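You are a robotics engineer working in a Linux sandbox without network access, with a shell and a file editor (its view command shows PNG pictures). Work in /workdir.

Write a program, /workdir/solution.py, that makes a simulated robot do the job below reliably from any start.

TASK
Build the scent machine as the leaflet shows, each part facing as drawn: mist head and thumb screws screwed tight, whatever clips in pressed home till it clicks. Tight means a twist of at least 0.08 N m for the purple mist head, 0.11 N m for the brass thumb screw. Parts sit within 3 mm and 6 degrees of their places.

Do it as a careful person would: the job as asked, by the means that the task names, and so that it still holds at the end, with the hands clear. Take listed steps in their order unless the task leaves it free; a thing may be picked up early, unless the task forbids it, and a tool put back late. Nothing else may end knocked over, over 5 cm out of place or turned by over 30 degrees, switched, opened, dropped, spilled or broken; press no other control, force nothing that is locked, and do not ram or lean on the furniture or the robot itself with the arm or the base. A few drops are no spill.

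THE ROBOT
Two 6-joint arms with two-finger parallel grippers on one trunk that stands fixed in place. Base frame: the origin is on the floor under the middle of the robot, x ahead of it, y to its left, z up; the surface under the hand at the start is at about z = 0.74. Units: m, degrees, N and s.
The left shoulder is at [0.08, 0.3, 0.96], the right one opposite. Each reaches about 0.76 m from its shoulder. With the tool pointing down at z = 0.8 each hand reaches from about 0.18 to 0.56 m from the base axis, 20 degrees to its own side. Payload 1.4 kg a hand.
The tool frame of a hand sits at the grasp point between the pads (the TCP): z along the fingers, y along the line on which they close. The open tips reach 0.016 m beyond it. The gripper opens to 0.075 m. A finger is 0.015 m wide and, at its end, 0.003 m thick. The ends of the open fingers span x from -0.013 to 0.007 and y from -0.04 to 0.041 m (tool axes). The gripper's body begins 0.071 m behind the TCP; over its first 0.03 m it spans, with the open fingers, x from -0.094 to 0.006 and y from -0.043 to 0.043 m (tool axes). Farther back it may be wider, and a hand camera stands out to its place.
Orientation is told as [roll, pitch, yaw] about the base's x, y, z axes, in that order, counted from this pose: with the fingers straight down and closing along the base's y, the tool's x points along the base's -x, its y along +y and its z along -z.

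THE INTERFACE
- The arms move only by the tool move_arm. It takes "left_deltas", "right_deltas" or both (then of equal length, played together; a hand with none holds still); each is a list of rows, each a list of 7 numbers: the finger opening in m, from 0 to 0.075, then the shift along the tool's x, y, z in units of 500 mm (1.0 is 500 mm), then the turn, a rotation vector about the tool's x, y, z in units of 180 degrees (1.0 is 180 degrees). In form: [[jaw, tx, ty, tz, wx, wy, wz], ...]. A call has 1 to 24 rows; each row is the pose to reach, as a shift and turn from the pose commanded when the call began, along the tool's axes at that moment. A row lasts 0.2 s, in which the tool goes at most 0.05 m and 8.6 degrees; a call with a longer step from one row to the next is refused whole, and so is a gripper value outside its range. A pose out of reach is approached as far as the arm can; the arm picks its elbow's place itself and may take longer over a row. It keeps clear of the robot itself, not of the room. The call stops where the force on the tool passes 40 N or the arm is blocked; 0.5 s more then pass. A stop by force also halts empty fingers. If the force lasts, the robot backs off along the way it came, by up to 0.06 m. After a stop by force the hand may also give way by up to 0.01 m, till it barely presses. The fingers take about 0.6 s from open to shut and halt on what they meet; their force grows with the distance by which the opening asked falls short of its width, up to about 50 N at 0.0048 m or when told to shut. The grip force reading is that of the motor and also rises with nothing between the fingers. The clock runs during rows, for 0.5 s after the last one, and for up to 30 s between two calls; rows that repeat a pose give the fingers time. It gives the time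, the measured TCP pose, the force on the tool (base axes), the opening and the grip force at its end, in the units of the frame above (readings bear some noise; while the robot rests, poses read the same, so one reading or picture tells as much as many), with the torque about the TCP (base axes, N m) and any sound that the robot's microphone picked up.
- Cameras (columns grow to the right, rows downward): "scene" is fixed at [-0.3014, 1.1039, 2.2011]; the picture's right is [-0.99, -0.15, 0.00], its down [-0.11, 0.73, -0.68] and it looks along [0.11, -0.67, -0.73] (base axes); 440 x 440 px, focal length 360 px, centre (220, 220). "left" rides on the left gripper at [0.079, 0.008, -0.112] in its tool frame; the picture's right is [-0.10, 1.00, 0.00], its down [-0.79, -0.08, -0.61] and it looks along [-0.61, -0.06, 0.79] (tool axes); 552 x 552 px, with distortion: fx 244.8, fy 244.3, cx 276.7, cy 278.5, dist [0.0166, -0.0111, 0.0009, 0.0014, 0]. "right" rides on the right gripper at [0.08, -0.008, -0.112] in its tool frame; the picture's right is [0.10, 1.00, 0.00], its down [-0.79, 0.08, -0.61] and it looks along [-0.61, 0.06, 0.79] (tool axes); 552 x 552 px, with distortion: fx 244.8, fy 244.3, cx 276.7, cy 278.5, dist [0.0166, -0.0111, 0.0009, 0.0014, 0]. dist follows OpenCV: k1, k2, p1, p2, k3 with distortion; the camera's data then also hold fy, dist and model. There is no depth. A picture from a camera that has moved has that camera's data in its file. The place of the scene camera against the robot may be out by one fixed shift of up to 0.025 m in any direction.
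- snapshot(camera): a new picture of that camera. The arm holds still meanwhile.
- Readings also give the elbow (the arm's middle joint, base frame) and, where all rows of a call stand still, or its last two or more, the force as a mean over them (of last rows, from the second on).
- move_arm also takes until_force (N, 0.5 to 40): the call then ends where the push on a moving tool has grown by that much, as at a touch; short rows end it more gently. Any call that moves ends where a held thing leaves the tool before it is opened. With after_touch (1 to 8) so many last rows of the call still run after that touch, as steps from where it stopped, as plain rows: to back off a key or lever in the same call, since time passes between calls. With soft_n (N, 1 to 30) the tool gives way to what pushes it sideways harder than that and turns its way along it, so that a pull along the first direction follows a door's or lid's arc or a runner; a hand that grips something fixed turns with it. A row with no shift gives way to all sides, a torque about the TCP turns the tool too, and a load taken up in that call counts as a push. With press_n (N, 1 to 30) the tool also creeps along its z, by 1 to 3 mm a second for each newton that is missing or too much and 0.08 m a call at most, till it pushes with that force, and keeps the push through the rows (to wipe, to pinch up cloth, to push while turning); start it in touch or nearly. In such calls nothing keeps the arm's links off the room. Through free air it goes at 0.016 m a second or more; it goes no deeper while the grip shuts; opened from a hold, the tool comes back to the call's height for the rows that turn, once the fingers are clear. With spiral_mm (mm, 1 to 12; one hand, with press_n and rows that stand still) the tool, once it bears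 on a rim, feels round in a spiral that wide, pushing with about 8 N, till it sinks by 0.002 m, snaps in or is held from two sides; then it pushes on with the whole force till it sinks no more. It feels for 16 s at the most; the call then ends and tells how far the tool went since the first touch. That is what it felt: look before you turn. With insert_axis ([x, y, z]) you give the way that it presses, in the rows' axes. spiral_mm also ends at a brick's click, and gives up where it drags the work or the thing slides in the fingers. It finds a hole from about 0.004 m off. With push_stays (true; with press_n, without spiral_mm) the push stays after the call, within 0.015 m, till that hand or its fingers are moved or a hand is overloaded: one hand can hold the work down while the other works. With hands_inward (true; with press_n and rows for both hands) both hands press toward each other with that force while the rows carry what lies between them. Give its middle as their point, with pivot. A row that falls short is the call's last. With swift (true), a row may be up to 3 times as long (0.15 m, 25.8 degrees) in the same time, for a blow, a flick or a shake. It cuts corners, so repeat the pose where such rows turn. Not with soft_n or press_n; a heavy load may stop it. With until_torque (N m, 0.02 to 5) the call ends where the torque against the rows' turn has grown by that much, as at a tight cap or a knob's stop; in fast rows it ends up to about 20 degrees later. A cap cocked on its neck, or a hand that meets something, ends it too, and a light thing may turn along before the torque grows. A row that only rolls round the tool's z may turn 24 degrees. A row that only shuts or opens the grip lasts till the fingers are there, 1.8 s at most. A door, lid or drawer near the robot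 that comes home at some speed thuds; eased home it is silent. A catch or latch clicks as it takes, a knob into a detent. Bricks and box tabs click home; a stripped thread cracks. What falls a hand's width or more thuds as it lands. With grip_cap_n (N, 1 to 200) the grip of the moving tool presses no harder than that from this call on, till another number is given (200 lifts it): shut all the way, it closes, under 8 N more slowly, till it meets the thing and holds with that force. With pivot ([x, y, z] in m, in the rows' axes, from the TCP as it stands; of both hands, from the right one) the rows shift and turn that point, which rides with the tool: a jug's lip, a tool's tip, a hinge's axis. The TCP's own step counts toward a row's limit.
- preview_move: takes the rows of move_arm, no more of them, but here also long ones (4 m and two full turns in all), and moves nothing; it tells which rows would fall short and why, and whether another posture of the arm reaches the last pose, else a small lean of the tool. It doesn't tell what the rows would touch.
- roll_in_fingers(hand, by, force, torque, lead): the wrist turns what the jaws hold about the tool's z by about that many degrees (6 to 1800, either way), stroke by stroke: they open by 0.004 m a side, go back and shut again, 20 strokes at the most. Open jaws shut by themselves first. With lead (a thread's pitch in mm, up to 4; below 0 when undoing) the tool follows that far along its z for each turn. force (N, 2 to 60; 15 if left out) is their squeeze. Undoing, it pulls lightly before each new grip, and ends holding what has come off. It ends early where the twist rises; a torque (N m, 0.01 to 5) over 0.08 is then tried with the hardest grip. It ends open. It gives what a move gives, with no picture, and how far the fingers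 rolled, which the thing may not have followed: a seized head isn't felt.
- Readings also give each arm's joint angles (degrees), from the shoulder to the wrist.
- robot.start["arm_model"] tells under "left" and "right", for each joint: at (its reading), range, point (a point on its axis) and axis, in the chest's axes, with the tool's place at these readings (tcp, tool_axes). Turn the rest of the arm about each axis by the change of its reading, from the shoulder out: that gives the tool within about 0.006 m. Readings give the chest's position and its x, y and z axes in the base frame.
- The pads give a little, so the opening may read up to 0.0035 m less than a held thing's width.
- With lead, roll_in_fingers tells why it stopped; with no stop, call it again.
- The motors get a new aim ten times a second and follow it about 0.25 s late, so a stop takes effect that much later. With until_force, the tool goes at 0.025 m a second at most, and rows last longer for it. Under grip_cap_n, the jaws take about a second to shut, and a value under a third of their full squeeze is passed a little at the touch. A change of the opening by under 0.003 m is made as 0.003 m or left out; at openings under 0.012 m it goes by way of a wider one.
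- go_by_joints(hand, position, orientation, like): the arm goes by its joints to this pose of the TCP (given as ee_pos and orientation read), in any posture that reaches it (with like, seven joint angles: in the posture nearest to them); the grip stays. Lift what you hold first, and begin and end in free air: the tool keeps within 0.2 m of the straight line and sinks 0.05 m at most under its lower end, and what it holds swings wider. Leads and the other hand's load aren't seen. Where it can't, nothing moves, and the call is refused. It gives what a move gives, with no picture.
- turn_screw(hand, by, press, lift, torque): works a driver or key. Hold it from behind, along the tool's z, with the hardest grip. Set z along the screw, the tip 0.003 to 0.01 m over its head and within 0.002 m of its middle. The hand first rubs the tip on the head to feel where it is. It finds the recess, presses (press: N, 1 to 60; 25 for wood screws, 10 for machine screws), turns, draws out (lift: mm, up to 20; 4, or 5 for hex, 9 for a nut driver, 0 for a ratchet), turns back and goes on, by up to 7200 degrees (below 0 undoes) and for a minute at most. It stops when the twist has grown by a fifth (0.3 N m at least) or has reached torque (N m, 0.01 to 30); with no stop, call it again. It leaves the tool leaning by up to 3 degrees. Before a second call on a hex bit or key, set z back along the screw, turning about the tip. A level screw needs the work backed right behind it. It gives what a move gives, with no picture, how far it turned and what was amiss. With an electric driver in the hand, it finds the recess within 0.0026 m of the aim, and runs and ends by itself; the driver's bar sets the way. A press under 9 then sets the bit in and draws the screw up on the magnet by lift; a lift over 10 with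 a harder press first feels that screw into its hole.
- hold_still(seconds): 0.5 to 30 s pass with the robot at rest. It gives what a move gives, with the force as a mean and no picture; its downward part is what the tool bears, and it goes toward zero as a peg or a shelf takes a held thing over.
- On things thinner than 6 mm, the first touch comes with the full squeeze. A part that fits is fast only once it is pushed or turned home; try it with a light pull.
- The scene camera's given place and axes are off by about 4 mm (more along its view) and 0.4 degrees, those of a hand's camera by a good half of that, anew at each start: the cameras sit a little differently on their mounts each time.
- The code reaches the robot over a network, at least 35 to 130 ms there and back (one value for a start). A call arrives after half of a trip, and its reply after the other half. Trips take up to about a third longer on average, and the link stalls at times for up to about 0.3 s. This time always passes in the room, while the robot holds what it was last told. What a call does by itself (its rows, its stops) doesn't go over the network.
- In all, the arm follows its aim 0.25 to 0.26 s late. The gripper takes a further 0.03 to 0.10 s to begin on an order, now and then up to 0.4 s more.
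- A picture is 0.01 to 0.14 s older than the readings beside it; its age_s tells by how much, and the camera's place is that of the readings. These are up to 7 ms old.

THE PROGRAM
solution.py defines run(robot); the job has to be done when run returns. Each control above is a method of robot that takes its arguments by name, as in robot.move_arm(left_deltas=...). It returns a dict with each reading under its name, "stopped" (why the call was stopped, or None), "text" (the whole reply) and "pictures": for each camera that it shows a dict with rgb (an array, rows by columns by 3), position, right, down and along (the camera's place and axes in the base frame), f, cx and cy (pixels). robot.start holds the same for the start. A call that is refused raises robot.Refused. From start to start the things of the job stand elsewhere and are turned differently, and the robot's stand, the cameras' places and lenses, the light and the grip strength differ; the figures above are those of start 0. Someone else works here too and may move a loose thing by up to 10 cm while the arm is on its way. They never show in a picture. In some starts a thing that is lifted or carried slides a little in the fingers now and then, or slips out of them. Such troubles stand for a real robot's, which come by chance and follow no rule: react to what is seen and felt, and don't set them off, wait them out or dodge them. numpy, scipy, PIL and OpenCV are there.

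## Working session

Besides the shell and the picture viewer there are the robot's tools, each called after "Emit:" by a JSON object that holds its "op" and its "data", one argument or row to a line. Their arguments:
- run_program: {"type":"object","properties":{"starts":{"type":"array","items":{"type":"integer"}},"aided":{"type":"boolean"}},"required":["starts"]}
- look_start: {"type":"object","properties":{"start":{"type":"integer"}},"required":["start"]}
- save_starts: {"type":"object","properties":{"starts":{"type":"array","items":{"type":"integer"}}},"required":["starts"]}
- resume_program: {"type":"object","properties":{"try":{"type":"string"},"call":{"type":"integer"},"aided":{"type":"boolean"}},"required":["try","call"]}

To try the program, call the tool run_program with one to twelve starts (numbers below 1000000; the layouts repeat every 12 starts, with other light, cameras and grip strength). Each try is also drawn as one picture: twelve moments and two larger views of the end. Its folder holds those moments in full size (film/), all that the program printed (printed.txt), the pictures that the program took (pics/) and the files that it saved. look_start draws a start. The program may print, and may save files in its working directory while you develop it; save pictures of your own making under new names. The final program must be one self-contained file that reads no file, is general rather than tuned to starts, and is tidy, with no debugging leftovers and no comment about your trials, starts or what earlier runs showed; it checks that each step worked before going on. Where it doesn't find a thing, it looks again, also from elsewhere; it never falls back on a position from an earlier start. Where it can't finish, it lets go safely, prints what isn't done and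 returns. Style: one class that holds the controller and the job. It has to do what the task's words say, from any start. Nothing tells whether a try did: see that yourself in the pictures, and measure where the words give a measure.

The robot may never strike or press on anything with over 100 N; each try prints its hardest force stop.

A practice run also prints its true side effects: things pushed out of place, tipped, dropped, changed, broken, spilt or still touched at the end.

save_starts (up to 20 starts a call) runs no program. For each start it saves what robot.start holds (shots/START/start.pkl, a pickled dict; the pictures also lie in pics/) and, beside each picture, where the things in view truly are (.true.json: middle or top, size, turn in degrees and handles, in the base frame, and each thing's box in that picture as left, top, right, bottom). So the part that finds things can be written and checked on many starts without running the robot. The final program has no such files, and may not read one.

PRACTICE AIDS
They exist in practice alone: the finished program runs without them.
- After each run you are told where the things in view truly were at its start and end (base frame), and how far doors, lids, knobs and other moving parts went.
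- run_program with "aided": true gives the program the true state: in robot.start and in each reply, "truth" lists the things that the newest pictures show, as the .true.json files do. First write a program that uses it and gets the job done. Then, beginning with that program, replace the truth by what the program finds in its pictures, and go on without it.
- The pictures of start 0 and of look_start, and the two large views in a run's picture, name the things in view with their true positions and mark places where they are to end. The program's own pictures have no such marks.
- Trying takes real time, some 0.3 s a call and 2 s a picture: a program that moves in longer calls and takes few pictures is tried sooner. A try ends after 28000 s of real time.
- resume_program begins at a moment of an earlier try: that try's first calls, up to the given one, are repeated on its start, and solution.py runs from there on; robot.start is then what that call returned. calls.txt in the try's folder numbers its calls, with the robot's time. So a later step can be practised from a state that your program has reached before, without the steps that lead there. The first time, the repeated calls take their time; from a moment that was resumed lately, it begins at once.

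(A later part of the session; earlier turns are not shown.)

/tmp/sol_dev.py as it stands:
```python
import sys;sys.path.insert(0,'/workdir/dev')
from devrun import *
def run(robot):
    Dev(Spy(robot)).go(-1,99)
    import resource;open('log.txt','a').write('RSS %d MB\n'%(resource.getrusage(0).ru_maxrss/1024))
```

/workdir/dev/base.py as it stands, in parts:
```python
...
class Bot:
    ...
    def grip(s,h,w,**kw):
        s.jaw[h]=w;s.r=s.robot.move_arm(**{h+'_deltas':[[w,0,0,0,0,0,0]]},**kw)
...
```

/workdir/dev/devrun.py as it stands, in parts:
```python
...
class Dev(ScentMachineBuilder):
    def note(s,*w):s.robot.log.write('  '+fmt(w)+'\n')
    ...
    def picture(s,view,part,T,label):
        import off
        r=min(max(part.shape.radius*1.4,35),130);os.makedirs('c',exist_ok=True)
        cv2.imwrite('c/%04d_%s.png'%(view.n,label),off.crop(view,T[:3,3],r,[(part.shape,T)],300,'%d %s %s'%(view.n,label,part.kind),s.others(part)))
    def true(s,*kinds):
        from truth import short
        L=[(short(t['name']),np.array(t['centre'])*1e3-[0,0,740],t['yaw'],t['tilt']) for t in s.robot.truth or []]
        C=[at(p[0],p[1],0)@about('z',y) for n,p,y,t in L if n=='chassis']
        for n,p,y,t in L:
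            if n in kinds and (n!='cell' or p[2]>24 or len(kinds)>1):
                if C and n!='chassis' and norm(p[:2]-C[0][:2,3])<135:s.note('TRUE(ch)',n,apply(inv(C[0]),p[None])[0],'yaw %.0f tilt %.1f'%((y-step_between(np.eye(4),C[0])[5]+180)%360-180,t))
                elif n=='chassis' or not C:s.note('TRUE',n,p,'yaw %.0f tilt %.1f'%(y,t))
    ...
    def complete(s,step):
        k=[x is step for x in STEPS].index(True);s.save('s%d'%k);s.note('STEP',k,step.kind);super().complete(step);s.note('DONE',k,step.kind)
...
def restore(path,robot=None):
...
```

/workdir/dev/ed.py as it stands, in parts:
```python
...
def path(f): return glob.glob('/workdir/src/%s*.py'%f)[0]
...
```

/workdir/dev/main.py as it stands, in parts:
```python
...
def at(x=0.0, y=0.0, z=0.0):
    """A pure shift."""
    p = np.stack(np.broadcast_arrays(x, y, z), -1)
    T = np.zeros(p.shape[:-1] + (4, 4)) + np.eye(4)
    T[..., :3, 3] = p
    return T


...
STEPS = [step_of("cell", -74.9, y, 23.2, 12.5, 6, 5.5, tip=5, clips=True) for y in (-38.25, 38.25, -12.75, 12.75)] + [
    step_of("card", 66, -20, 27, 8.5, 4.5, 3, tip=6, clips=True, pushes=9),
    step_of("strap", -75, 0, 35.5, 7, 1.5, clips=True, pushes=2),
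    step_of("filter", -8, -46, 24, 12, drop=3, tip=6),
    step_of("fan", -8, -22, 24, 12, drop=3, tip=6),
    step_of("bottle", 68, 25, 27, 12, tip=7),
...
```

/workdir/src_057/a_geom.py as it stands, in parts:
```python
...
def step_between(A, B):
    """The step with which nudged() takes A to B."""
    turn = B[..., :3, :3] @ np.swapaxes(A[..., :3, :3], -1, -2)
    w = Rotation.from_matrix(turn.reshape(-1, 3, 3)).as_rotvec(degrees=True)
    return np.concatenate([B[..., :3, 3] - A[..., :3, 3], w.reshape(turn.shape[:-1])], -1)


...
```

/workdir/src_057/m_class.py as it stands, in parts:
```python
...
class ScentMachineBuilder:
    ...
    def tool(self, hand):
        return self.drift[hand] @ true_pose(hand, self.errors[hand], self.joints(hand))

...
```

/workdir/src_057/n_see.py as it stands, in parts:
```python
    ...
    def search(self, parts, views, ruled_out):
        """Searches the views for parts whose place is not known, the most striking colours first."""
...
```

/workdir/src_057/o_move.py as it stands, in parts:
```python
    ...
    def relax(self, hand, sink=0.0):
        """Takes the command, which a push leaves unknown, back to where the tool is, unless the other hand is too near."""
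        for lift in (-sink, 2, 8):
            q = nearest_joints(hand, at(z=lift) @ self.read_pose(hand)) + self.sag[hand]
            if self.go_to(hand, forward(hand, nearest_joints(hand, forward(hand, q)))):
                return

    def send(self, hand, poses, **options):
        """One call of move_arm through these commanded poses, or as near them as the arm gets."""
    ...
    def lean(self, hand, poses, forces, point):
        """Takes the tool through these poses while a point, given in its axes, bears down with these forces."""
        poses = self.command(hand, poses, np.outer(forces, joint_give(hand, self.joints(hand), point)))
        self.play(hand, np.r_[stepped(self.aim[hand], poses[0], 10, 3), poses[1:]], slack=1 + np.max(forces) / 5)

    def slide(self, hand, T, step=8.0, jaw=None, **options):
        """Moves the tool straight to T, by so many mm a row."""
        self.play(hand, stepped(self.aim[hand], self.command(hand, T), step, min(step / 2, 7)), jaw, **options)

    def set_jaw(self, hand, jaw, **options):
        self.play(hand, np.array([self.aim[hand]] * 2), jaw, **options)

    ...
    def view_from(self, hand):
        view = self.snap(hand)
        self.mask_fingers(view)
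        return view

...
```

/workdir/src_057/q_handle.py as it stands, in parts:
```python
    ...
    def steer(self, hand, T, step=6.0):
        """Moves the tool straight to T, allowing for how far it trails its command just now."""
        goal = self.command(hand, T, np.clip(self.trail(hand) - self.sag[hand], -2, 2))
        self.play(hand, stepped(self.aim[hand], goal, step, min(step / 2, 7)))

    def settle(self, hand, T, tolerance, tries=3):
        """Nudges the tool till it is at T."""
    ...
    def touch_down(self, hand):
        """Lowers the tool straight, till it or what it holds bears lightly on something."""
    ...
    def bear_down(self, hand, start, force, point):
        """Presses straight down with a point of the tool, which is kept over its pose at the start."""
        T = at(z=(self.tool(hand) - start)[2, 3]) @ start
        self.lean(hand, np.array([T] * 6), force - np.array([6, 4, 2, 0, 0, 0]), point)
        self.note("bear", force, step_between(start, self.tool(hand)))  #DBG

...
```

```bash
cd /workdir; cp solution.py /tmp/sol_dev.py; cat > solution.py <<'E'
import sys;sys.path.insert(0,'/workdir/dev')
from devrun import *
class Stop(BaseException):pass
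class X(Dev):
    def peek(s,hand,part,label):
        v=s.view_from(hand);s.picture(v,part,s.chassis.T@STEPS[12].place,label);s.note('PEEK',label,step_between(s.chassis.T@STEPS[12].place,s.tool(hand)@part.grip),s.reading[hand+'_force']);s.true(part.kind)
        cv2.imwrite('full_%d.png'%v.n,v.image[...,::-1] if v.image.dtype==np.uint8 else v.image)
    def let_go(self, hand, jaw):
        part = self.held[hand]
        self.note('tool',self.tool(hand)[:3].round(2),'grip',inv(part.grip)[:3].round(2),jaw)
        self.peek(hand,part,'a')
        self.held[hand], self.sag[hand] = None, np.zeros(6)
        part.T = self.tool(hand) @ part.grip
        self.relax(hand, 1.5)
        self.peek(hand,part,'b')
        self.set_jaw(hand, jaw)
        self.peek(hand,part,'c')
        T=self.tool(hand)
        for d in (7,14,21,28):
            self.slide(hand, T @ at(z=-d), 6.0)
            self.peek(hand,part,'d%d'%d)
        raise Stop
def run(robot):
    b=restore('/workdir/runs/057_start105/ck_s12.pkl',robot);b.__class__=X
    try:b.complete(STEPS[12])
    except Stop:pass
E
```

```text
(no output)
```

Emit:
{"op": "resume_program", "data": {
  "try": "057_start105",
  "call": 833,
  "aided": true
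}}

```text
start 105: the program ran to its end; ended at 1421 s after 73 calls; force stops 0; side effects: none; picture: runs/058_start105/film.png
truly, at the start (base frame, m): scent machine chassis middle [0.532, -0.069, 0.784], turned 109.0 degrees; black fan middle [0.639, -0.338, 0.766], turned -105.0 degrees; yellow air filter middle [0.453, -0.375, 0.768], turned -90.0 degrees; air pump middle [0.709, -0.322, 0.765], turned -132.0 degrees; square oil bottle middle [0.499, -0.34, 0.769], turned -159.0 degrees; white suction tube middle [0.501, -0.288, 0.769], turned -125.0 degrees; white cover middle [0.622, 0.235, 0.794], turned -90.0 degrees; blue cell middle [0.396, 0.297, 0.753], turned -176.0 degrees; blue cell middle [0.471, 0.349, 0.758], turned -90.0 degrees; blue cell middle [0.456, 0.251, 0.753], turned -18.0 degrees; blue cell middle [0.489, 0.074, 0.747], turned -179.0 degrees; red cell strap middle [0.519, 0.199, 0.751], turned 166.0 degrees; green circuit card middle [0.703, -0.407, 0.746], turned 90.0 degrees; orange air bridge middle [0.578, -0.381, 0.753], turned -35.0 degrees; purple mist head middle [0.61, -0.466, 0.761], turned -133.0 degrees; brass thumb screw middle [0.398, -0.253, 0.752], turned 115.0 degrees
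truly, at the end (base frame, m): scent machine chassis middle [0.441, -0.068, 0.784], turned -91.0 degrees; black fan middle [0.42, -0.06, 0.764], turned 89.0 degrees; yellow air filter middle [0.395, -0.06, 0.764], turned -92.0 degrees; air pump middle [0.46, -0.057, 0.769], turned -159.0 degrees; square oil bottle middle [0.464, -0.137, 0.767], turned -1.0 degrees; white cover middle [0.622, 0.235, 0.794], turned -90.0 degrees; blue cell middle [0.43, 0.007, 0.763], turned -91.0 degrees; blue cell middle [0.404, 0.007, 0.763], turned -91.0 degrees; blue cell middle [0.481, 0.006, 0.763], turned -91.0 degrees; blue cell middle [0.455, 0.006, 0.763], turned -91.0 degrees; red cell strap middle [0.443, 0.007, 0.776], turned -91.0 degrees; green circuit card middle [0.415, -0.134, 0.766], turned -91.0 degrees; orange air bridge middle [0.459, -0.074, 0.794], turned 88.0 degrees; purple mist head middle [0.464, -0.137, 0.81], turned -125.0 degrees; brass thumb screw middle [0.398, -0.253, 0.752], turned 115.0 degrees; brass thumb screw middle [0.411, -0.457, 0.752], turned 55.0 degrees
[ WARN:0@611.281] global loadsave.cpp:1063 imwrite_ Unsupported depth image for selected encoder is fallbacked to CV_8U.
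```

```bash
cd /workdir; python3 dev/lg.py 058_start105 866 910 'settled|anchor|register|vote|spot|rose|  held|by machine|snap' | cut -c1-220; grep -A4 "  tool" runs/058_start105/log.txt
```

```text
867 HELD mist head 1.1 [-1.7 0.0 -0.2 0.1 -2.7 -0.0]
872 HELD mist head 1.1 [-1.8 -0. -0.4 0.1 -3.7 0. ]
881 HELD mist head 1.1 [-2.0 -0.0 0.4 0.1 -2.7 0. ]
886 TRUE(ch) mist head [68.6 23.2 89. ] yaw -34 tilt 0.0
892 bear 7 [-1.1 0.9 -1.3 0.2 0.3 -0.1]
892 lift [-1.0 0.7 2.4]
893 in line mist head [-1.0 0.7 2.4 -0.1 0.0 -0.1]
893 tool [[ -0.6 0.6 0.3 449.6]
893 [ 0.5 0.7 -0.3 -133.1]
893 [ -0.4 -0. -0.8 75.5]] grip [[ 0.8 0. -0.4 8.5]
893 [ 0. -1. -0. 0.0]
893 [-0.4 0. -0.8 9.1]] 38.00
894 PEEK a [ -1.0 0.7 2.4 -0.1 -0.0 -130.1] [-0.1, -0.4, 7.6]
894 TRUE(ch) mist head [67.5 24.1 70. ] yaw -34 tilt 1.0
896 PEEK b [ -0.0 0.5 3.8 0.1 -0.2 -129.9] [-7.5, 7.7, -0.8]
896 TRUE(ch) mist head [67.5 24.1 70. ] yaw -34 tilt 1.0
898 PEEK c [ -1.1 0.5 2.3 0.0 -0.2 -129.9] [-3.6, 4.0, 0.1]
898 TRUE(ch) mist head [68.5 24.2 70. ] yaw -34 tilt 0.0
900 PEEK d7 [ -4.2 3.8 1.2 -0.1 0.6 -130.0] [2.3, -4.1, 0.1]
900 TRUE(ch) mist head [68.5 24.2 70. ] yaw -34 tilt 0.0
902 PEEK d14 [ -5.9 5.2 10.5 -0.1 0.2 -130.0] [4.0, -5.1, 0.3]
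902 TRUE(ch) mist head [68.5 24.2 70. ] yaw -34 tilt 0.0
904 PEEK d21 [ -7.6 7.2 16.8 -0.0 0.1 -130.0] [2.3, -2.3, 0.5]
904 TRUE(ch) mist head [68.5 24.2 70. ] yaw -34 tilt 0.0
906 PEEK d28 [ -10. 8.9 22.4 -0.1 0.2 -130.0] [3.0, -2.3, 1.0]
906 TRUE(ch) mist head [68.5 24.2 70. ] yaw -34 tilt 0.0
  tool [[  -0.67    0.66    0.34  449.69]
 [   0.58    0.75   -0.3  -133.19]
 [  -0.46   -0.     -0.89   75.57]] grip [[ 0.89  0.   -0.46  8.53]
 [ 0.   -1.   -0.    0.01]
 [-0.46  0.   -0.89  9.17]] 38.00
```

View /workdir/pics/m.png

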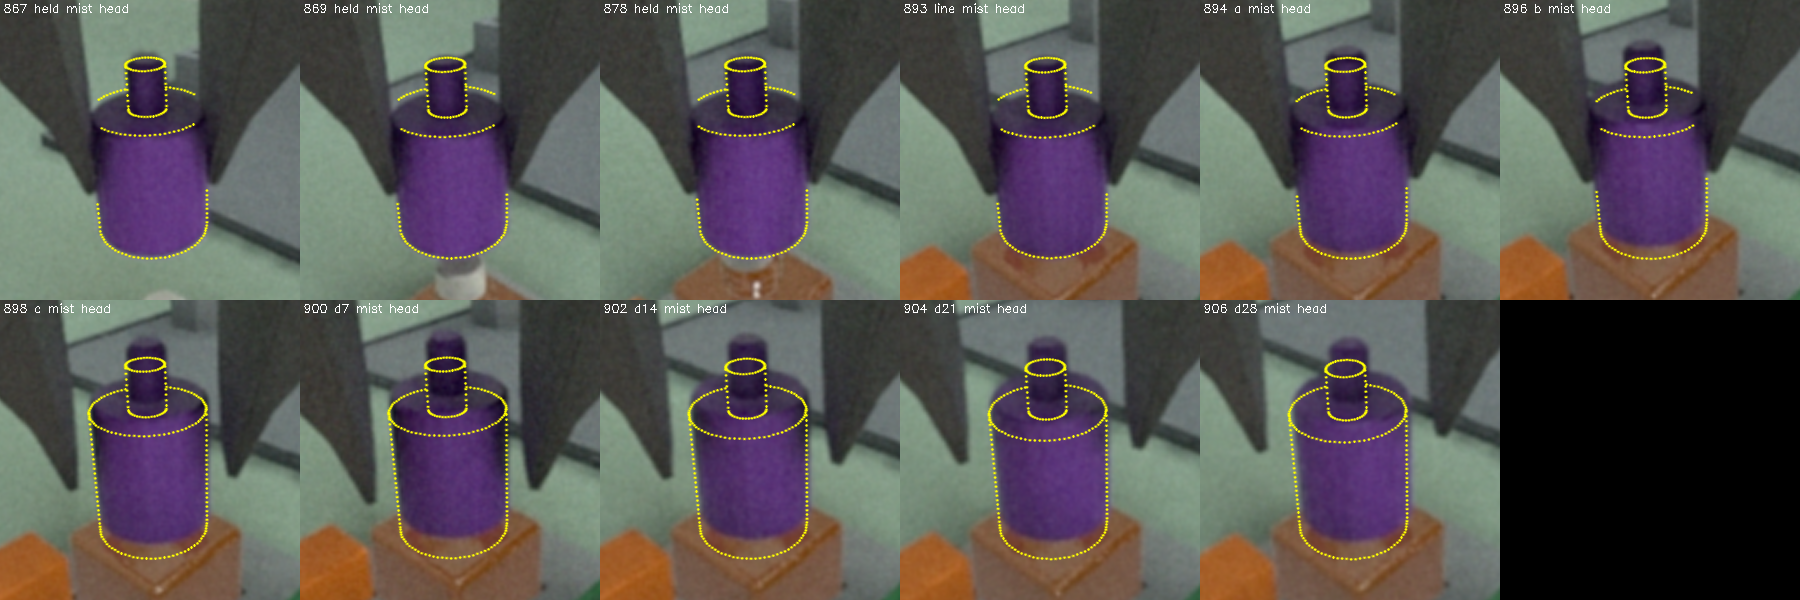

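```bash
cd /workdir; awk '/^#87[4-9] |^#88[0-6] /' runs/057_start105/log.txt | cut -c1-200; python3 dev/lg.py 057_start105 874 965 'settled|anchor|register|vote|spot|rose|  held|by machine|snap|anew|raised' | cut -c1-200 | tail -32; ls runs/057_start105/film | head -20
```

```text
#875 t1394 move_arm l {'left_deltas': 2} F[0.3, -2.2, -0.7] w28.6 g50 
#876 t1395 move_arm l {'left_deltas': 2} F[-5.1, 8.3, -0.4] w28.6 g49 
#877 t1396 move_arm l {'left_deltas': 2} F[5.0, -4.9, 0.4] w28.6 g50 
#878 t1398 move_arm l {'left_deltas': 6} F[1.8, -0.8, 5.8] w28.6 g50 
#880 t1399 go_by_joints l {} F[-6.2, 7.8, -1.2] w28.6 g49 
#881 t1400 move_arm l {'left_deltas': 2} F[1.3, -1.9, -0.2] w38.8 g0 
#882 t1402 move_arm l {'left_deltas': 5} F[1.7, -1.9, 0.2] w38.8 g0 
#883 t1404 move_arm l {'left_deltas': 5} F[1.4, -1.0, 0.5] w74.8 g0 
#885 t1406 move_arm l {'left_deltas': 9} F[-1.7, 1.5, 0.4] w74.8 g0 
874 HELD mist head 1.3 [-0.8 -0.0 1. -0.0 -0.4 0.1]
874 TRUE(ch) mist head [65.6 22.1 89. ] yaw -32 tilt 1.0
878 bear 7 [-3.5 4.0 -8.8 1.0 1.0 0.0]
878 lift [-1.8 1.3 3.3]
879 in line mist head [-1.8 1.3 3.3 0.4 0.5 0.0]
886 is_in mist head 0.26 0.21 [-0.73 1.24 14.28 -1.46 -1.62 0. ]
886 TROUBLE the mist head does not sit in its place
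894 is_in mist head 0.26 0.23 [ 1.97 0.23 4.1 10.66 -0.8 0. ]
899 examine mist head 0.18 0.18 [-1.97 3.54 1.53 4.82 -3.64 -0.18]
903 examine mist head 1.13 0.67 [-0.67 3.24 0.2 -1.62 -0.27 0.42]
903 plan mist head 7.2 right 1 30.0 [ 6.6 0. -15.6] tilts 14.9 100.0 z 64.0 [inf, 28.8, inf, 20.3, 13.0, 7.3]
905 before mist head 1.14 0.65 [ 0.74 -0.08 -1.41 0.27 -2.5 3.15]
#912 t1455 r {n2, grip_cap_n: 45} F[0.4, 0.7, 6.8] w29.9 g51
914 HELD mist head 0.9 [-0.5 -0.0 0.5 0.0 -1.5 0.2]
914 handover 3.1 [460. 50. 150.] [ 0.2 0.6 -0.7] [ 0.2 -0.7 -0.5] 30.00
921 HELD mist head slid 0.9 [-0.9 0.1 1.0 0.1 6.2 -0.5]
923 before mist head 0.98 0.57 [-0.58 -9.58 -1.74 1.27 -2.54 1.49]
#927 t1478 l {n2, grip_cap_n: 45} F[-0.5, 1.4, 0.0] w28.9 g50
932 HELD mist head 1.2 [-0.3 -0.0 -0.3 0.5 -0.0 -0.2]
934 HELD mist head 1.1 [-0.5 -0.0 -0.2 0.3 1.2 -0.2]
936 HELD mist head 1.2 [-0.7 -0.1 0.2 0.3 2.7 -0.1]
942 HELD mist head 1.2 [-0.9 -0.1 0.5 0.3 2.9 -0.1]
945 TRUE(ch) mist head [65.6 23.1 88. ] yaw -105 tilt 0.0
949 bear 7 [-3.5 2.8 -8.1 0.9 1.0 -0.0]
949 lift [-3.1 1.3 5.4]
950 in line mist head [-3.1 1.3 5.4 0.6 0.7 -0.0]
957 is_in mist head 0.19 0.19 [ 0.56 -0.58 9.9 -1.63 1.46 0. ]
957 TROUBLE the mist head does not sit in its place
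965 is_in mist head 0.19 0.19 [ 0.09 0.81 -0.41 3.05 2.64 0. ]
00_0s.png
01_100s.png
02_258s.png
03_649s.png
04_1095s.png
05_1519s.png
06_2090s.png
07_2857s.png
08_3706s.png
09_4562s.png
10_5323s.png
11_6205s.png
```

View /workdir/pics/m.png

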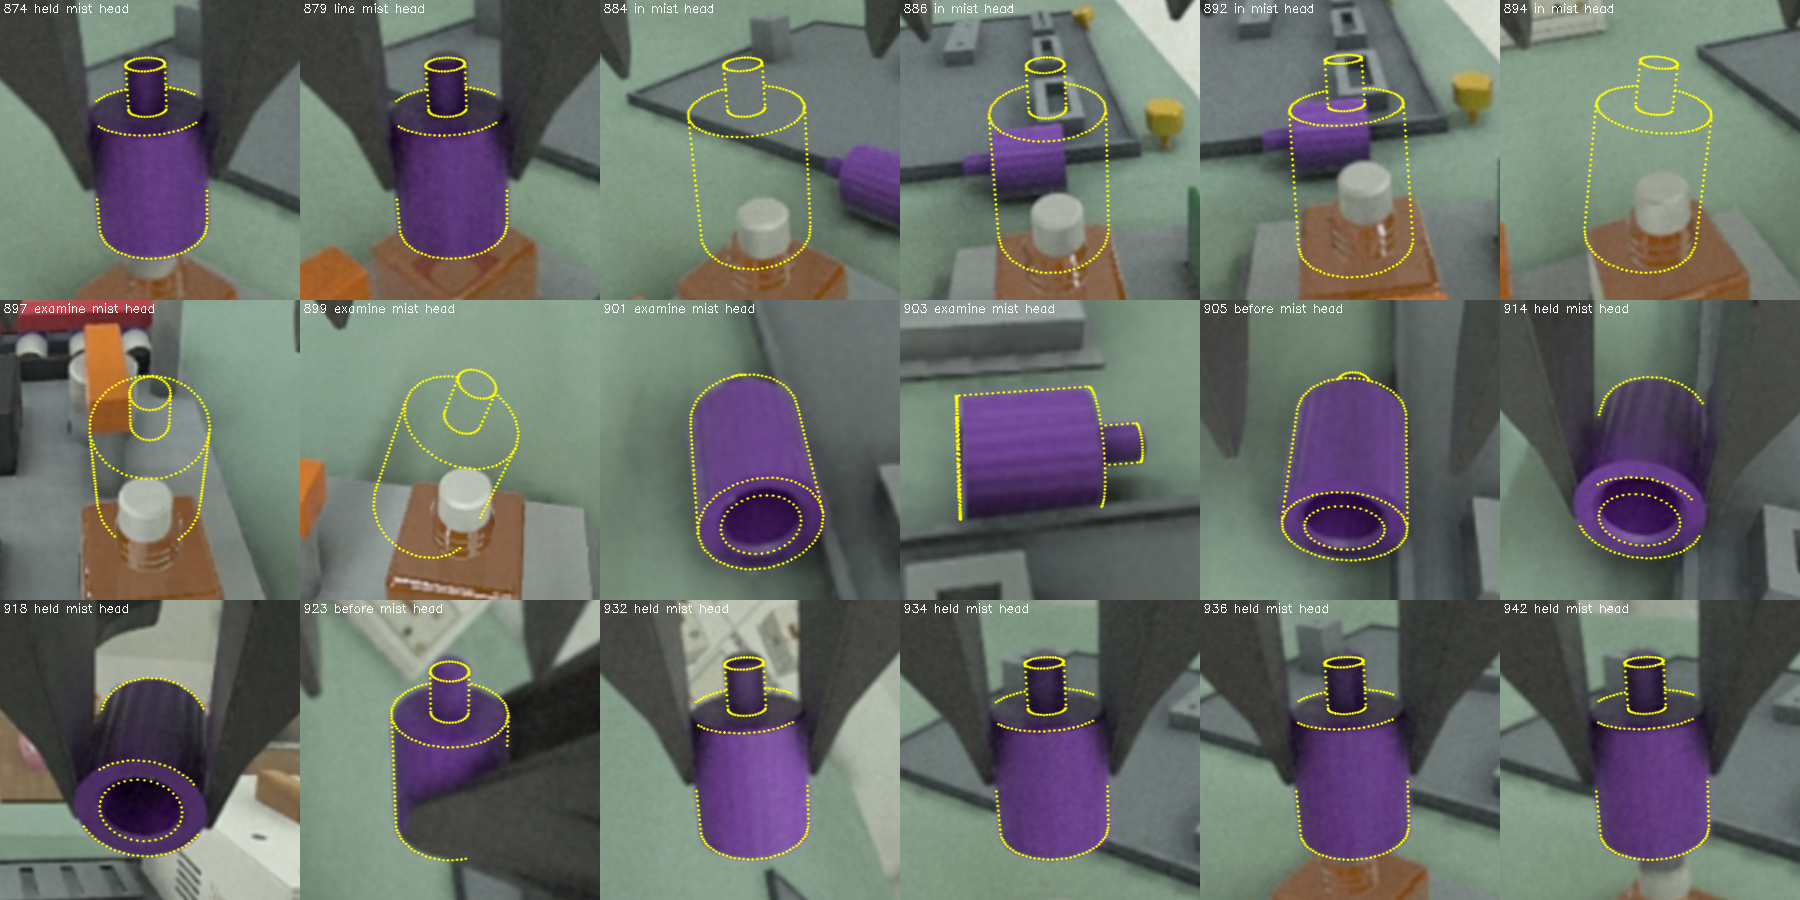

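```bash
cd /workdir; ls runs/057_start105/pics | sed -n 1,6p; ls runs/057_start105/pics | wc -l; ls runs/058_start105/pics | head -50 | tr '\n' ' '; grep -n "snap #" runs/057_start105/log.txt | awk '{print NR, $0}' | grep -E "#(874|879|942|950)"; grep -n "snap #" runs/058_start105/log.txt | awk '{print NR, $0}' | grep -E "#(878|893)"
```

```text
000_left.json
000_left.png
000_right.json
000_right.png
000_scene.json
000_scene.png
2520
887_right.json 887_right.png 889_right.json 889_right.png 891_right.json 891_right.png 893_right.json 893_right.png 901_right.json 901_right.png 907_right.json 907_right.png 909_left.json 909_left.png 920_left.json 920_left.png 922_left.json 922_left.png 924_left.json 924_left.png 926_left.json 926_left.png 933_left.json 933_left.png 935_left.json 935_left.png 948_left.json 948_left.png 949_left.json 949_left.png 951_left.json 951_left.png 953_left.json 953_left.png 955_left.json 955_left.png 957_left.json 957_left.png 959_left.json 959_left.png 961_left.json 961_left.png 210 1692:  snap #874 left
211 1706:  snap #879 left
228 1822:  snap #942 left
229 1839:  snap #950 left
11 81:  snap #878 left
13 107:  snap #893 left
```

```bash
cd /workdir; python3 - <<'E'
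import cv2,glob,numpy as np
def pics(r):
    L=sorted(glob.glob('runs/%s/pics/*.png'%r),key=lambda f:int(f.split('/')[-1].split('_')[0]))
    return [f for f in L if not f.split('/')[-1].startswith('000')]
A=pics('057_start105');B=pics('058_start105')
print(A[209],A[210],A[227],A[228],B[10],B[12],len(B))
out=[]
for f in (A[209],A[210],A[227],A[228],B[10],B[12]):
    im=cv2.imread(f);out.append(cv2.resize(im[230:430,200:340],None,fx=2.2,fy=2.2,interpolation=cv2.INTER_CUBIC))
cv2.imwrite('pics/m.png',np.hstack(out))
E
```

```text
runs/057_start105/pics/928_left.png runs/057_start105/pics/933_left.png runs/057_start105/pics/997_left.png runs/057_start105/pics/1005_left.png runs/058_start105/pics/926_left.png runs/058_start105/pics/935_left.png 21
```

View /workdir/pics/m.png

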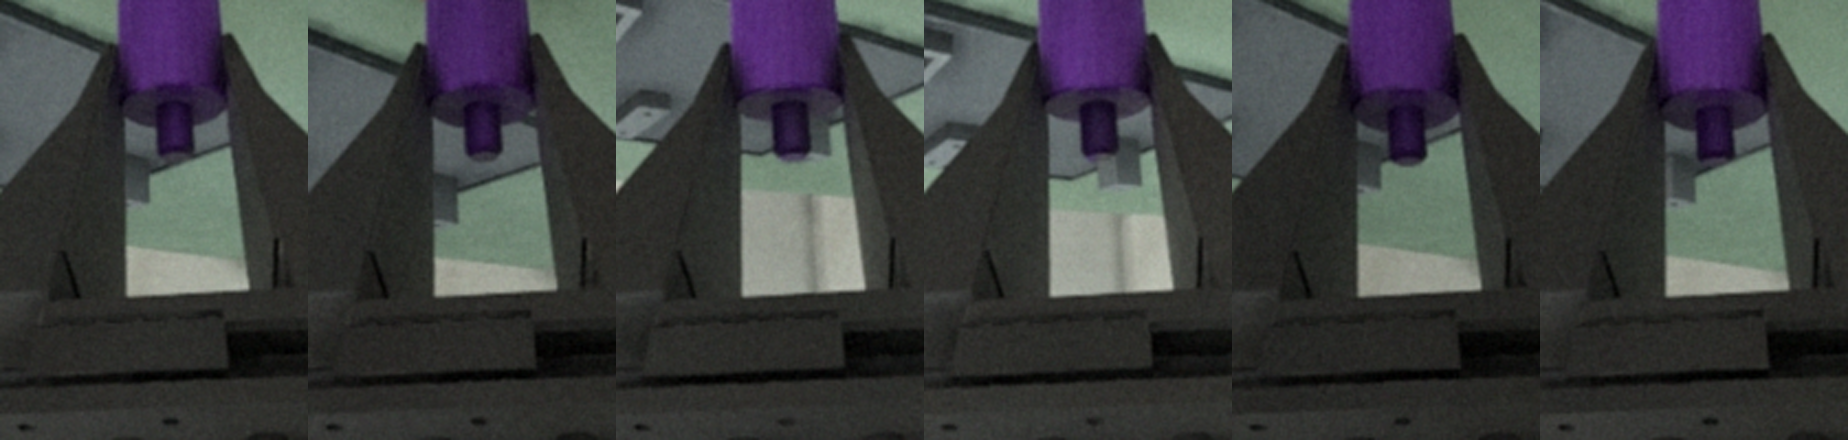

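```bash
cd /workdir; python3 - <<'E'
import cv2,glob,numpy as np
F=['runs/057_start105/pics/928_left.png','runs/057_start105/pics/933_left.png','runs/057_start105/pics/997_left.png','runs/057_start105/pics/1005_left.png','runs/058_start105/pics/926_left.png','runs/058_start105/pics/935_left.png']
out=[]
for f in F:
    im=cv2.imread(f)[::-1,::-1];out.append(cv2.resize(im[552-290:552-130,552-320:552-220],None,fx=3,fy=3,interpolation=cv2.INTER_CUBIC))
cv2.imwrite('pics/m.png',np.hstack(out))
E
```

```text
(no output)
```

View /workdir/pics/m.png

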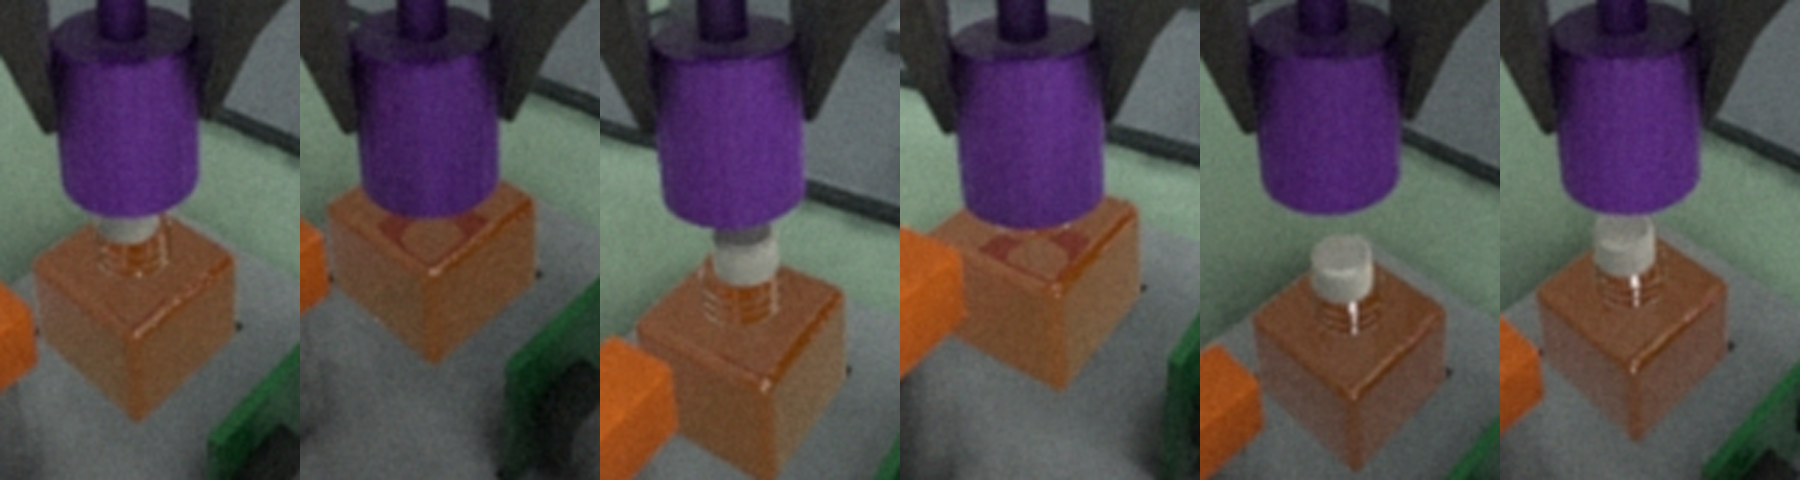

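```bash
cd /workdir; python3 - <<'E'
import glob,re
for f in sorted(glob.glob('runs/05[137]_*/log.txt')):
    t=open(f).read()
    m=re.search(r'STEP 12 mist head(.*?)(DONE 12|$)',t,re.S)
    if not m:continue
    out=[]
    for l in m.group(1).split('\n'):
        l=l.strip()
        if l.startswith('TRUE(ch) mist'):out.append('T'+re.sub(r'\s+',' ',l[18:].split('yaw')[0]))
        elif l.startswith('bear'):out.append('bear z%s'%l.split('[')[1].split()[2])
        elif l.startswith('lift'):out.append('L%.1f'%float(l.split('[')[1].strip(' ]').split()[2]))
        elif 'spiral' in l:out.append('SP('+l.split(' g')[-1][3:130]+')')
        elif l.startswith('is_in'):out.append('IN%s'%l.split()[3])
        elif l.startswith('arc'):break
        elif l.startswith('TROUBLE'):out.append('!!')
    print(f[5:17],' '.join(out)[:420])
E
```

```text
051_start77/ T [63.62 22.11 91. ]  bear z-2.15 L-0.3 IN1.14 T [67.57 25.18 70. ] 
051_start79/ T [66.44 24.84 94. ]  bear z-15.2 L4.0 IN0.26 T [42.52 29.26 58. ]  !! IN0.28 T [42.52 29.26 58. ]  T [65.41 22.86 95. ]  bear z-0.59 L-1.9 IN1.18 T [67.43 23.83 70. ] 
051_start82/ T [66. 22. 91.]  bear z-1.22 L2.3 IN1.20 T [69. 25. 70.] 
051_start83/ T [67. 24. 88.]  bear z-1.69 L2.7 IN1.15 T [68. 25. 70.] 
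051_start84/ T [67.16 25.36 89. ]  bear z-1.16 L3.3 IN1.15 T [68.16 25.39 70. ] 
051_start85/ T [68.44 24.81 90. ]  bear z-1.88 L1.1 IN1.16 T [68. 25. 70.] 
051_start86/ T [68.41 22.81 85. ]  bear z-0.22 L3.7 IN1.14 T [68.43 23.81 70. ] 
053_start87/ T [67.16 25.36 90. ]  bear z-1.39 L2.6 IN1.15 T [67.19 24.36 70. ] 
053_start88/ T [68.43 25.45 89. ]  bear z-1.14 L2.0 IN1.10 T [67.37 24.51 70. ] 
053_start89/ T [71.55 26.25 93. ]  bear z-5.81 L1.0 IN1.03 T [68.57 25.2 70. ] 
053_start90/ T [69.9 24.58 92. ]  bear z-0.45 L4.2 IN1.08 T [67.9 24.65 70. ] 
053_start91/ T [68.94 25.61 93. ]  bear z-1.39 L-1.9 IN1.20 T [67.9 24.65 70. ] 
053_start92/ T [67.57 25.18 86. ]  bear z-0.75 L5.4 IN1.09 T [67.55 26.18 70. ] 
053_start94/ T [67. 23. 90.]  bear z-1.39 L2.3 IN1.04 T [67. 25. 70.] 
053_start95/ T [69. 24. 90.]  bear z-1.91 L0.3 IN1.17 T [67. 25. 70.] 
057_start100 T [68. 27. 91.]  bear z-1.72 L0.6 IN1.16 T [67. 26. 70.] 
057_start101 T [63.26 22.22 91. ]  bear z-2.41 L0.5 IN1.17 T [67.16 25.36 70. ] 
057_start102 T [67.9 24.65 88. ]  bear z-0.44 L4.6 IN1.22 T [67.94 25.64 70. ] 
057_start105 T [65.62 22.15 89. ]  bear z-8.87 L3.3 IN0.26 !! IN0.26 T [65.61 23.15 88. ]  bear z-8.19 L5.4 IN0.19 !! IN0.19 !! !! !! !! !! !! !! !! !! !! !! !! !! !! !! !! !! !! !! !! !! !!
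057_start97/ T [72. 26. 89.]  bear z-1.46 L7.7 IN1.20 T [68. 26. 70.] 
057_start98/ T [66.44 24.84 94. ]  bear z-0.74 L-5.8 IN1.16 T [67. 25. 70.] 
057_start99/ T [67.19 24.36 90. ]  bear z-1.18 L2.0 IN1.22 T [67.19 24.36 70. ] 
```

```bash
cd /workdir; cat runs/05[137]_*/log.txt | grep spiral | sed 's/.* g[0-9]* //' | sed 's/[-0-9.]\+/N/g' | sort | uniq -c | sort -rn | head; python3 - <<'E'
import glob,re
for f in sorted(glob.glob('runs/0[34]*/log.txt')):
    t=open(f).read()
    m=re.search(r'STEP 12 mist head(.*?)(DONE 12|$)',t,re.S)
    if not m or 'spiral' not in m.group(1):continue
    out=[]
    for l in m.group(1).split('\n'):
        l=l.strip()
        if l.startswith('TRUE(ch) mist'):out.append('T'+re.sub(r'\s+',' ',l[18:].split('yaw')[0]))
        elif l.startswith('bear'):out.append('bear z%s'%l.split('[')[1].split()[2])
        elif l.startswith('lift'):out.append('L%s'%l[5:])
        elif 'spiral' in l:out.append('SP('+l.split(' g')[-1][3:130]+')')
        elif l.startswith('is_in'):out.append('IN%s'%l.split()[3])
        elif l.startswith('arc'):break
        elif l.startswith('TROUBLE'):out.append('!!')
    print(f[5:17],' '.join(out)[:520])
E
```

```text
     94 the right went: [N, N, N]
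     17 the left went: [N, N, N]
      5 the left went: [N, N, N] | heard: snap | stopped in row N (left hand): it sank and bears again, or is held from two sides
      4 the right went: [N, N, N] | stops so far: N
      4 the right went: [N, N, N] | stopped in row N (right hand): it sank and bears again, or is held from two sides
      4 the right went: [N, N, N] | heard: snap | stopped in row N (right hand): it sank and bears again, or is held from two sides
      3 the left went: [N, N, N] | stopped in row N (left hand): it sank and bears again, or is held from two sides
      2 the right went: [N, N, N] | stops so far: N | stopped in row N (right hand): it sank and bears again, or is held from two sides
      1 the left went: [N, N, N] | heard: snap
047_start67/ T [70. 25. 95.]  bear z-1.9 L[ 0.08  0.49 -3.55] IN1.10 T [68. 26. 70.] 
```

```bash
cd /workdir; cat > solution.py <<'E'
import sys;sys.path.insert(0,'/workdir/dev')
from devrun import *
class Stop(BaseException):pass
class X(Dev):
    def peek(s,hand,part,label):
        v=s.view_from(hand);s.note('PEEK',label,step_between(s.chassis.T@STEPS[12].place,s.tool(hand)@part.grip)[:3],s.reading[hand+'_force']);s.true(part.kind)
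    def stir(s,hand,part,R,F):
        k=np.arange(1,49);r=R*np.sin(np.pi*k/48)**.5
        s.lean(hand,at(r*np.cos(k*np.pi/8),r*np.sin(k*np.pi/8))@s.tool(hand),F,part.grip[:3,3])
    def feel_in(s,hand,part,step):
        T0=s.tool(hand)
        for mode in ('stir7','spiral','stir9'):
          for off in ((-4,-3),(3,-4),(4,3),(-3,4),(-2,-5)):
            s.steer(hand,at(*off)@T0);s.settle(hand,at(*off)@T0,.6,4)
            s.note('TRIAL',mode,off);s.peek(hand,part,'above')
            s.touch_down(hand);s.bear_down(hand,s.tool(hand),7,part.grip[:3,3]);s.peek(hand,part,'borne')
            if mode=='spiral':
                s.send(hand,np.array([s.aim[hand]]*6),press_n=7,spiral_mm=6,insert_axis=(-s.tool(hand)[2,:3]).tolist())
            else:s.stir(hand,part,int(mode[4:]),5)
            s.peek(hand,part,mode);s.true('chassis','bottle')
            s.relax(hand);s.slide(hand,at(z=(T0-s.tool(hand))[2,3]+6)@s.tool(hand),5.)
        raise Stop
def run(robot):
    b=restore('/workdir/runs/057_start105/ck_s12.pkl',robot);b.__class__=X
    try:b.complete(STEPS[12])
    except Stop:pass
E
```

```text
(no output)
```

Emit:
{"op": "resume_program", "data": {
  "try": "057_start105",
  "call": 833,
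  "aided": true
}}

```text
start 105: the program ran to its end; ended at 1755 s after 267 calls; force stops 0; side effects: sm head is still touched; picture: runs/059_start105/film.png
truly, at the start (base frame, m): scent machine chassis middle [0.532, -0.069, 0.784], turned 109.0 degrees; black fan middle [0.639, -0.338, 0.766], turned -105.0 degrees; yellow air filter middle [0.453, -0.375, 0.768], turned -90.0 degrees; air pump middle [0.709, -0.322, 0.765], turned -132.0 degrees; square oil bottle middle [0.499, -0.34, 0.769], turned -159.0 degrees; white suction tube middle [0.501, -0.288, 0.769], turned -125.0 degrees; white cover middle [0.622, 0.235, 0.794], turned -90.0 degrees; blue cell middle [0.396, 0.297, 0.753], turned -176.0 degrees; blue cell middle [0.471, 0.349, 0.758], turned -90.0 degrees; blue cell middle [0.456, 0.251, 0.753], turned -18.0 degrees; blue cell middle [0.489, 0.074, 0.747], turned -179.0 degrees; red cell strap middle [0.519, 0.199, 0.751], turned 166.0 degrees; green circuit card middle [0.703, -0.407, 0.746], turned 90.0 degrees; orange air bridge middle [0.578, -0.381, 0.753], turned -35.0 degrees; purple mist head middle [0.61, -0.466, 0.761], turned -133.0 degrees; brass thumb screw middle [0.398, -0.253, 0.752], turned 115.0 degrees
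truly, at the end (base frame, m): scent machine chassis middle [0.442, -0.069, 0.784], turned -91.0 degrees; black fan middle [0.42, -0.06, 0.764], turned 89.0 degrees; yellow air filter middle [0.396, -0.06, 0.764], turned -92.0 degrees; air pump middle [0.46, -0.057, 0.769], turned -159.0 degrees; square oil bottle middle [0.464, -0.139, 0.787], turned 5.0 degrees; white cover middle [0.622, 0.235, 0.794], turned -90.0 degrees; blue cell middle [0.43, 0.006, 0.763], turned -91.0 degrees; blue cell middle [0.405, 0.007, 0.763], turned -91.0 degrees; blue cell middle [0.481, 0.005, 0.763], turned -91.0 degrees; blue cell middle [0.456, 0.006, 0.763], turned -90.0 degrees; red cell strap middle [0.443, 0.006, 0.776], turned -91.0 degrees; green circuit card middle [0.416, -0.134, 0.766], turned -91.0 degrees; orange air bridge middle [0.459, -0.074, 0.794], turned 88.0 degrees; purple mist head middle [0.464, -0.141, 0.83], turned -141.0 degrees; brass thumb screw middle [0.398, -0.253, 0.752], turned 115.0 degrees; brass thumb screw middle [0.411, -0.457, 0.752], turned 55.0 degrees
```

```bash
cd /workdir; grep -E "TRIAL|PEEK|TRUE|spiral|TROUBLE|EXC" runs/059_start105/log.txt | sed 's/TRUE(ch) //; s/mist head//; s/yaw [-0-9]* //' | tr -s ' ' | tr '\n' ' ' | sed 's/TRIAL/\n/g' | cut -c1-520
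```

```text
 [69.57 25.22 86. ] tilt 5.0  
 stir7 (-4, -3)  PEEK above [-3.31 -4.35 25.53] [-1.6, 1.0, 0.0]  [72.6 23.27 89. ] tilt 4.0  PEEK borne [-5.55 -1.5 8.9 ] [1.2, -2.9, 6.7]  [70.62 22.24 74. ] tilt 5.0  PEEK stir7 [-3.01 -3.64 7.23] [7.2, -6.0, 4.2]  [71.57 25.25 71. ] tilt 3.0  TRUE chassis [441. -68. 44.] tilt 0.0  bottle [69.59 24.22 28. ] tilt 3.0  
 stir7 (3, -4)  PEEK above [ 3.2 -4.47 25.78] [5.7, -7.1, -0.6]  [73.52 28.29 87. ] tilt 3.0  PEEK borne [ 3.48 -6.99 16.53] [-1.1, 1.2, 4.5]  [76.46 31.34 83. ] tilt 2.0  PEEK stir7 [ 3.93 -7.47 17.32] [0.8, -1.1, 6.9]  [76.46 31.34 82. ] tilt 1.0  TRUE chassis [441. -68. 44.] tilt 0.0  bottle [75.46 31.32 39. ] tilt 1.0  
 stir7 (4, 3)  PEEK above [ 3.87 3.38 23.24] [3.8, -4.7, -0.6]  [66.5 29.17 86. ] tilt 3.0  PEEK borne [ 4.85 1.23 16.89] [1.9, -0.9, 7.1]  [68.45 32.2 83. ] tilt 2.0  PEEK stir7 [ 5.33 0.46 17.78] [3.8, -4.1, 6.6]  [68.45 32.2 82. ] tilt 1.0  TRUE chassis [441. -68. 44.] tilt 0.0  bottle [67.45 32.18 39. ] tilt 1.0  
 stir7 (-3, 4)  PEEK above [-3.42 4.32 22.21] [0.4, -1.8, 0.3]  [63.61 23.11 86. ] tilt 2.0  PEEK borne [-2.16 3.65 15.89] [1.3, -1.7, 7.0]  [66.57 25.17 82. ] tilt 2.0  PEEK stir7 [-2.5 2.77 16.47] [1.5, -1.3, 5.8]  [66.57 25.17 82. ] tilt 2.0  TRUE chassis [441. -68. 44.] tilt 0.0  bottle [64.57 25.13 38. ] tilt 2.0  
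 stir7 (-2, -5)  PEEK above [-2.71 -5.19 22.7 ] [-0.8, 2.4, 0.3]  [73.59 24.29 86. ] tilt 3.0  PEEK borne [-2.76 -7.29 16.67] [1.2, -1.6, 6.3]  [75.57 25.32 82. ] tilt 1.0  PEEK stir7 [-2.3 -7.59 17.95] [3.7, -5.0, 6.6]  [75.57 25.32 82. ] tilt 1.0  TRUE chassis [441. -68. 44.] tilt 0.0  bottle [74.57 25.31 39. ] tilt 1.0  
 spiral (-4, -3)  PEEK above [-4.74 -1.24 20.4 ] [-4.3, 5.5, -0.3]  [71.66 20.25 84. ] tilt 3.0  PEEK borne [-4.49 -3.67 16.85] [-1.3, 1.1, 6.5]  [73.62 22.29 83. ] tilt 2.0 #968 t1536 move_arm l {'left_deltas': 6, 'press_n': 7, 'spiral_mm': 6} F[1.0, -2.0, 9.3] w28.6 g49 the left went: [0.0026, -0.0006, -0.0001]  PEEK spiral [-0.85 -3.79 16.16] [1.0, -2.0, 9.3]  [73.57 25.29 83. ] tilt 2.0  TRUE chassis [441. -69. 44.] tilt 0.0  bottle [72.59 24.27 39. ] tilt 2.0  
 spiral (3, -4)  PEEK above [ 2.91 -2.57 21.72] [-6.2, 6.2, -0.5]  [71.5 29.25 86. ] tilt 2.0  PEEK borne [ 3.12 -4.37 16.59] [-1.1, 1.8, 5.9]  [72.48 30.27 82. ] tilt 1.0 #982 t1564 move_arm l {'left_deltas': 6, 'press_n': 7, 'spiral_mm': 6} F[-2.4, 1.4, 9.8] w28.6 g50 left hand out of reach, approached as far as the arm can: row 6 (row 6: the arm is stretched; short by 0.0 m and 0.0 degrees) | the left went: [0.0021, -0.0007, 0.0001]  PEEK spiral [ 7.25 -5.71 15.96] [-2.4, 1.4, 9.8]  [73.45 32.29 82. ] tilt 1.0  
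 spiral (4, 3)  PEEK above [ 2.91 3.97 19.36] [-1.1, 1.0, -0.4]  [63.5 29.11 83. ] tilt 2.0  PEEK borne [ 3.92 2.95 16.24] [1.2, -0.7, 8.4]  [65.47 31.15 82. ] tilt 1.0 #996 t1592 move_arm l {'left_deltas': 6, 'press_n': 7, 'spiral_mm': 6} F[-1.3, 2.8, 10.8] w28.6 g50 the left went: [0.0032, -0.0019, 0.0004]  PEEK spiral [ 5.81 -0.61 15.57] [-1.3, 2.8, 10.8]  [67.41 34.18 82. ] tilt 1.0  TRUE chassis [441. -69. 44.] tilt 0.0  bottle [67.43 33.18 39. ] tilt 1.0  
 spiral (-3, 4)  PEEK above [-2.9 4.19 22.6 ] [1.8, -3.1, 0.1]  [63.59 24.11 85. ] tilt 1.0  PEEK borne [-2.16 3.72 16.1 ] [-0.9, 0.8, 6.2]  [64.57 25.13 82. ] tilt 1.0 #1007 t1617 move_arm l {'left_deltas': 6, 'press_n': 7, 'spiral_mm': 6} F[-5.3, 4.2, 9.9] w28.6 g50 the left went: [0.0009, -0.0029, -0.0002]  PEEK spiral [-1.21 0.62 15.21] [-5.3, 4.2, 9.9]  [67.55 26.18 82. ] tilt 3.0  TRUE chassis [441. -69. 44.] tilt 0.0  bottle [65.57 25.15 38. ] tilt 3.0  
 spiral (-2, -5)  PEEK above [-2.61 -4.48 23.12] [-5.6, 6.6, 0.1]  [71.59 24.25 87. ] tilt 3.0  PEEK borne [-3.23 -4.8 16.42] [-1.6, 0.6, 6.6]  [72.59 24.27 83. ] tilt 2.0 #1019 t1642 move_arm l {'left_deltas': 6, 'press_n': 7, 'spiral_mm': 6} F[-7.3, 6.6, 9.7] w28.6 g50 the left went: [0.0014, -0.0001, -0.0005]  PEEK spiral [-0.43 -3.48 14.77] [-7.3, 6.6, 9.7]  [73.55 26.29 82. ] tilt 1.0  TRUE chassis [441. -69. 44.] tilt 0.0  bottle [73.57 25.29 39. ] tilt 1.0  
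 stir9 (-4, -3)  PEEK above [-4.26 -3.46 22.85] [1.8, -2.4, -0.1]  [70.64 21.24 86. ] tilt 2.0  PEEK borne [-1.75 -4.66 16.82] [3.5, -4.3, 6.9]  [73.59 24.29 82. ] tilt 1.0  PEEK stir9 [-2.08 -5.28 16.92] [1.3, -1.2, 5.8]  [73.59 24.29 82. ] tilt 1.0  TRUE chassis [442. -69. 44.] tilt 0.0  bottle [72.59 24.27 39. ] tilt 1.0  
 stir9 (3, -4)  PEEK above [ 1.36 -4.21 25.49] [2.7, -3.4, 0.5]  [70.54 27.24 89. ] tilt 2.0  PEEK borne [ 0.98 -4.66 16.58] [0.5, -0.7, 8.0]  [71.52 28.25 82. ] tilt 1.0  PEEK stir9 [ 0.42 -4.74 17.59] [4.3, -4.8, 5.1]  [71.54 27.25 82. ] tilt 1.0  TRUE chassis [442. -69. 44.] tilt 0.0  bottle [70.54 27.24 39. ] tilt 1.0  
 stir9 (4, 3)  PEEK above [ 3.75 4.11 22.45] [-6.3, 8.0, 0.0]  [63.48 30.11 87. ] tilt 2.0  PEEK borne [ 4.78 3.73 16.44] [0.5, -0.1, 6.4]  [64.47 31.13 82. ] tilt 1.0  PEEK stir9 [ 5.81 3.42 17.32] [1.8, -2.6, 5.4]  [64.47 31.13 82. ] tilt 1.0  TRUE chassis [442. -69. 44.] tilt 0.0  bottle [63.47 31.11 39. ] tilt 1.0  
 stir9 (-3, 4)  PEEK above [-3.64 2.49 24.26] [-1.3, 2.1, 0.2]  [64.61 23.13 88. ] tilt 1.0  PEEK borne [-3.6 1.83 15.66] [-1.5, 1.3, 5.5]  [66.59 24.17 82. ] tilt 1.0  PEEK stir9 [-3.04 2.06 16.45] [1.3, -3.0, 6.3]  [66.61 23.17 82. ] tilt 1.0  TRUE chassis [442. -69. 44.] tilt 0.0  bottle [65.59 24.15 39. ] tilt 2.0  
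 stir9 (-2, -5)  PEEK above [-2.47 -4.63 21.61] [5.5, -6.0, -0.9]  [70.59 24.24 84. ] tilt 2.0  PEEK borne [-1.92 -5.54 16.89] [3.5, -3.4, 8.3]  [72.57 25.27 82. ] tilt 1.0  PEEK stir9 [-1.98 -5.63 17.69] [4.0, -4.1, 6.1]  [72.57 25.27 82. ] tilt 1.0  TRUE chassis [442. -69. 44.] tilt 0.0  bottle [71.57 25.25 39. ] tilt 1.0 
```

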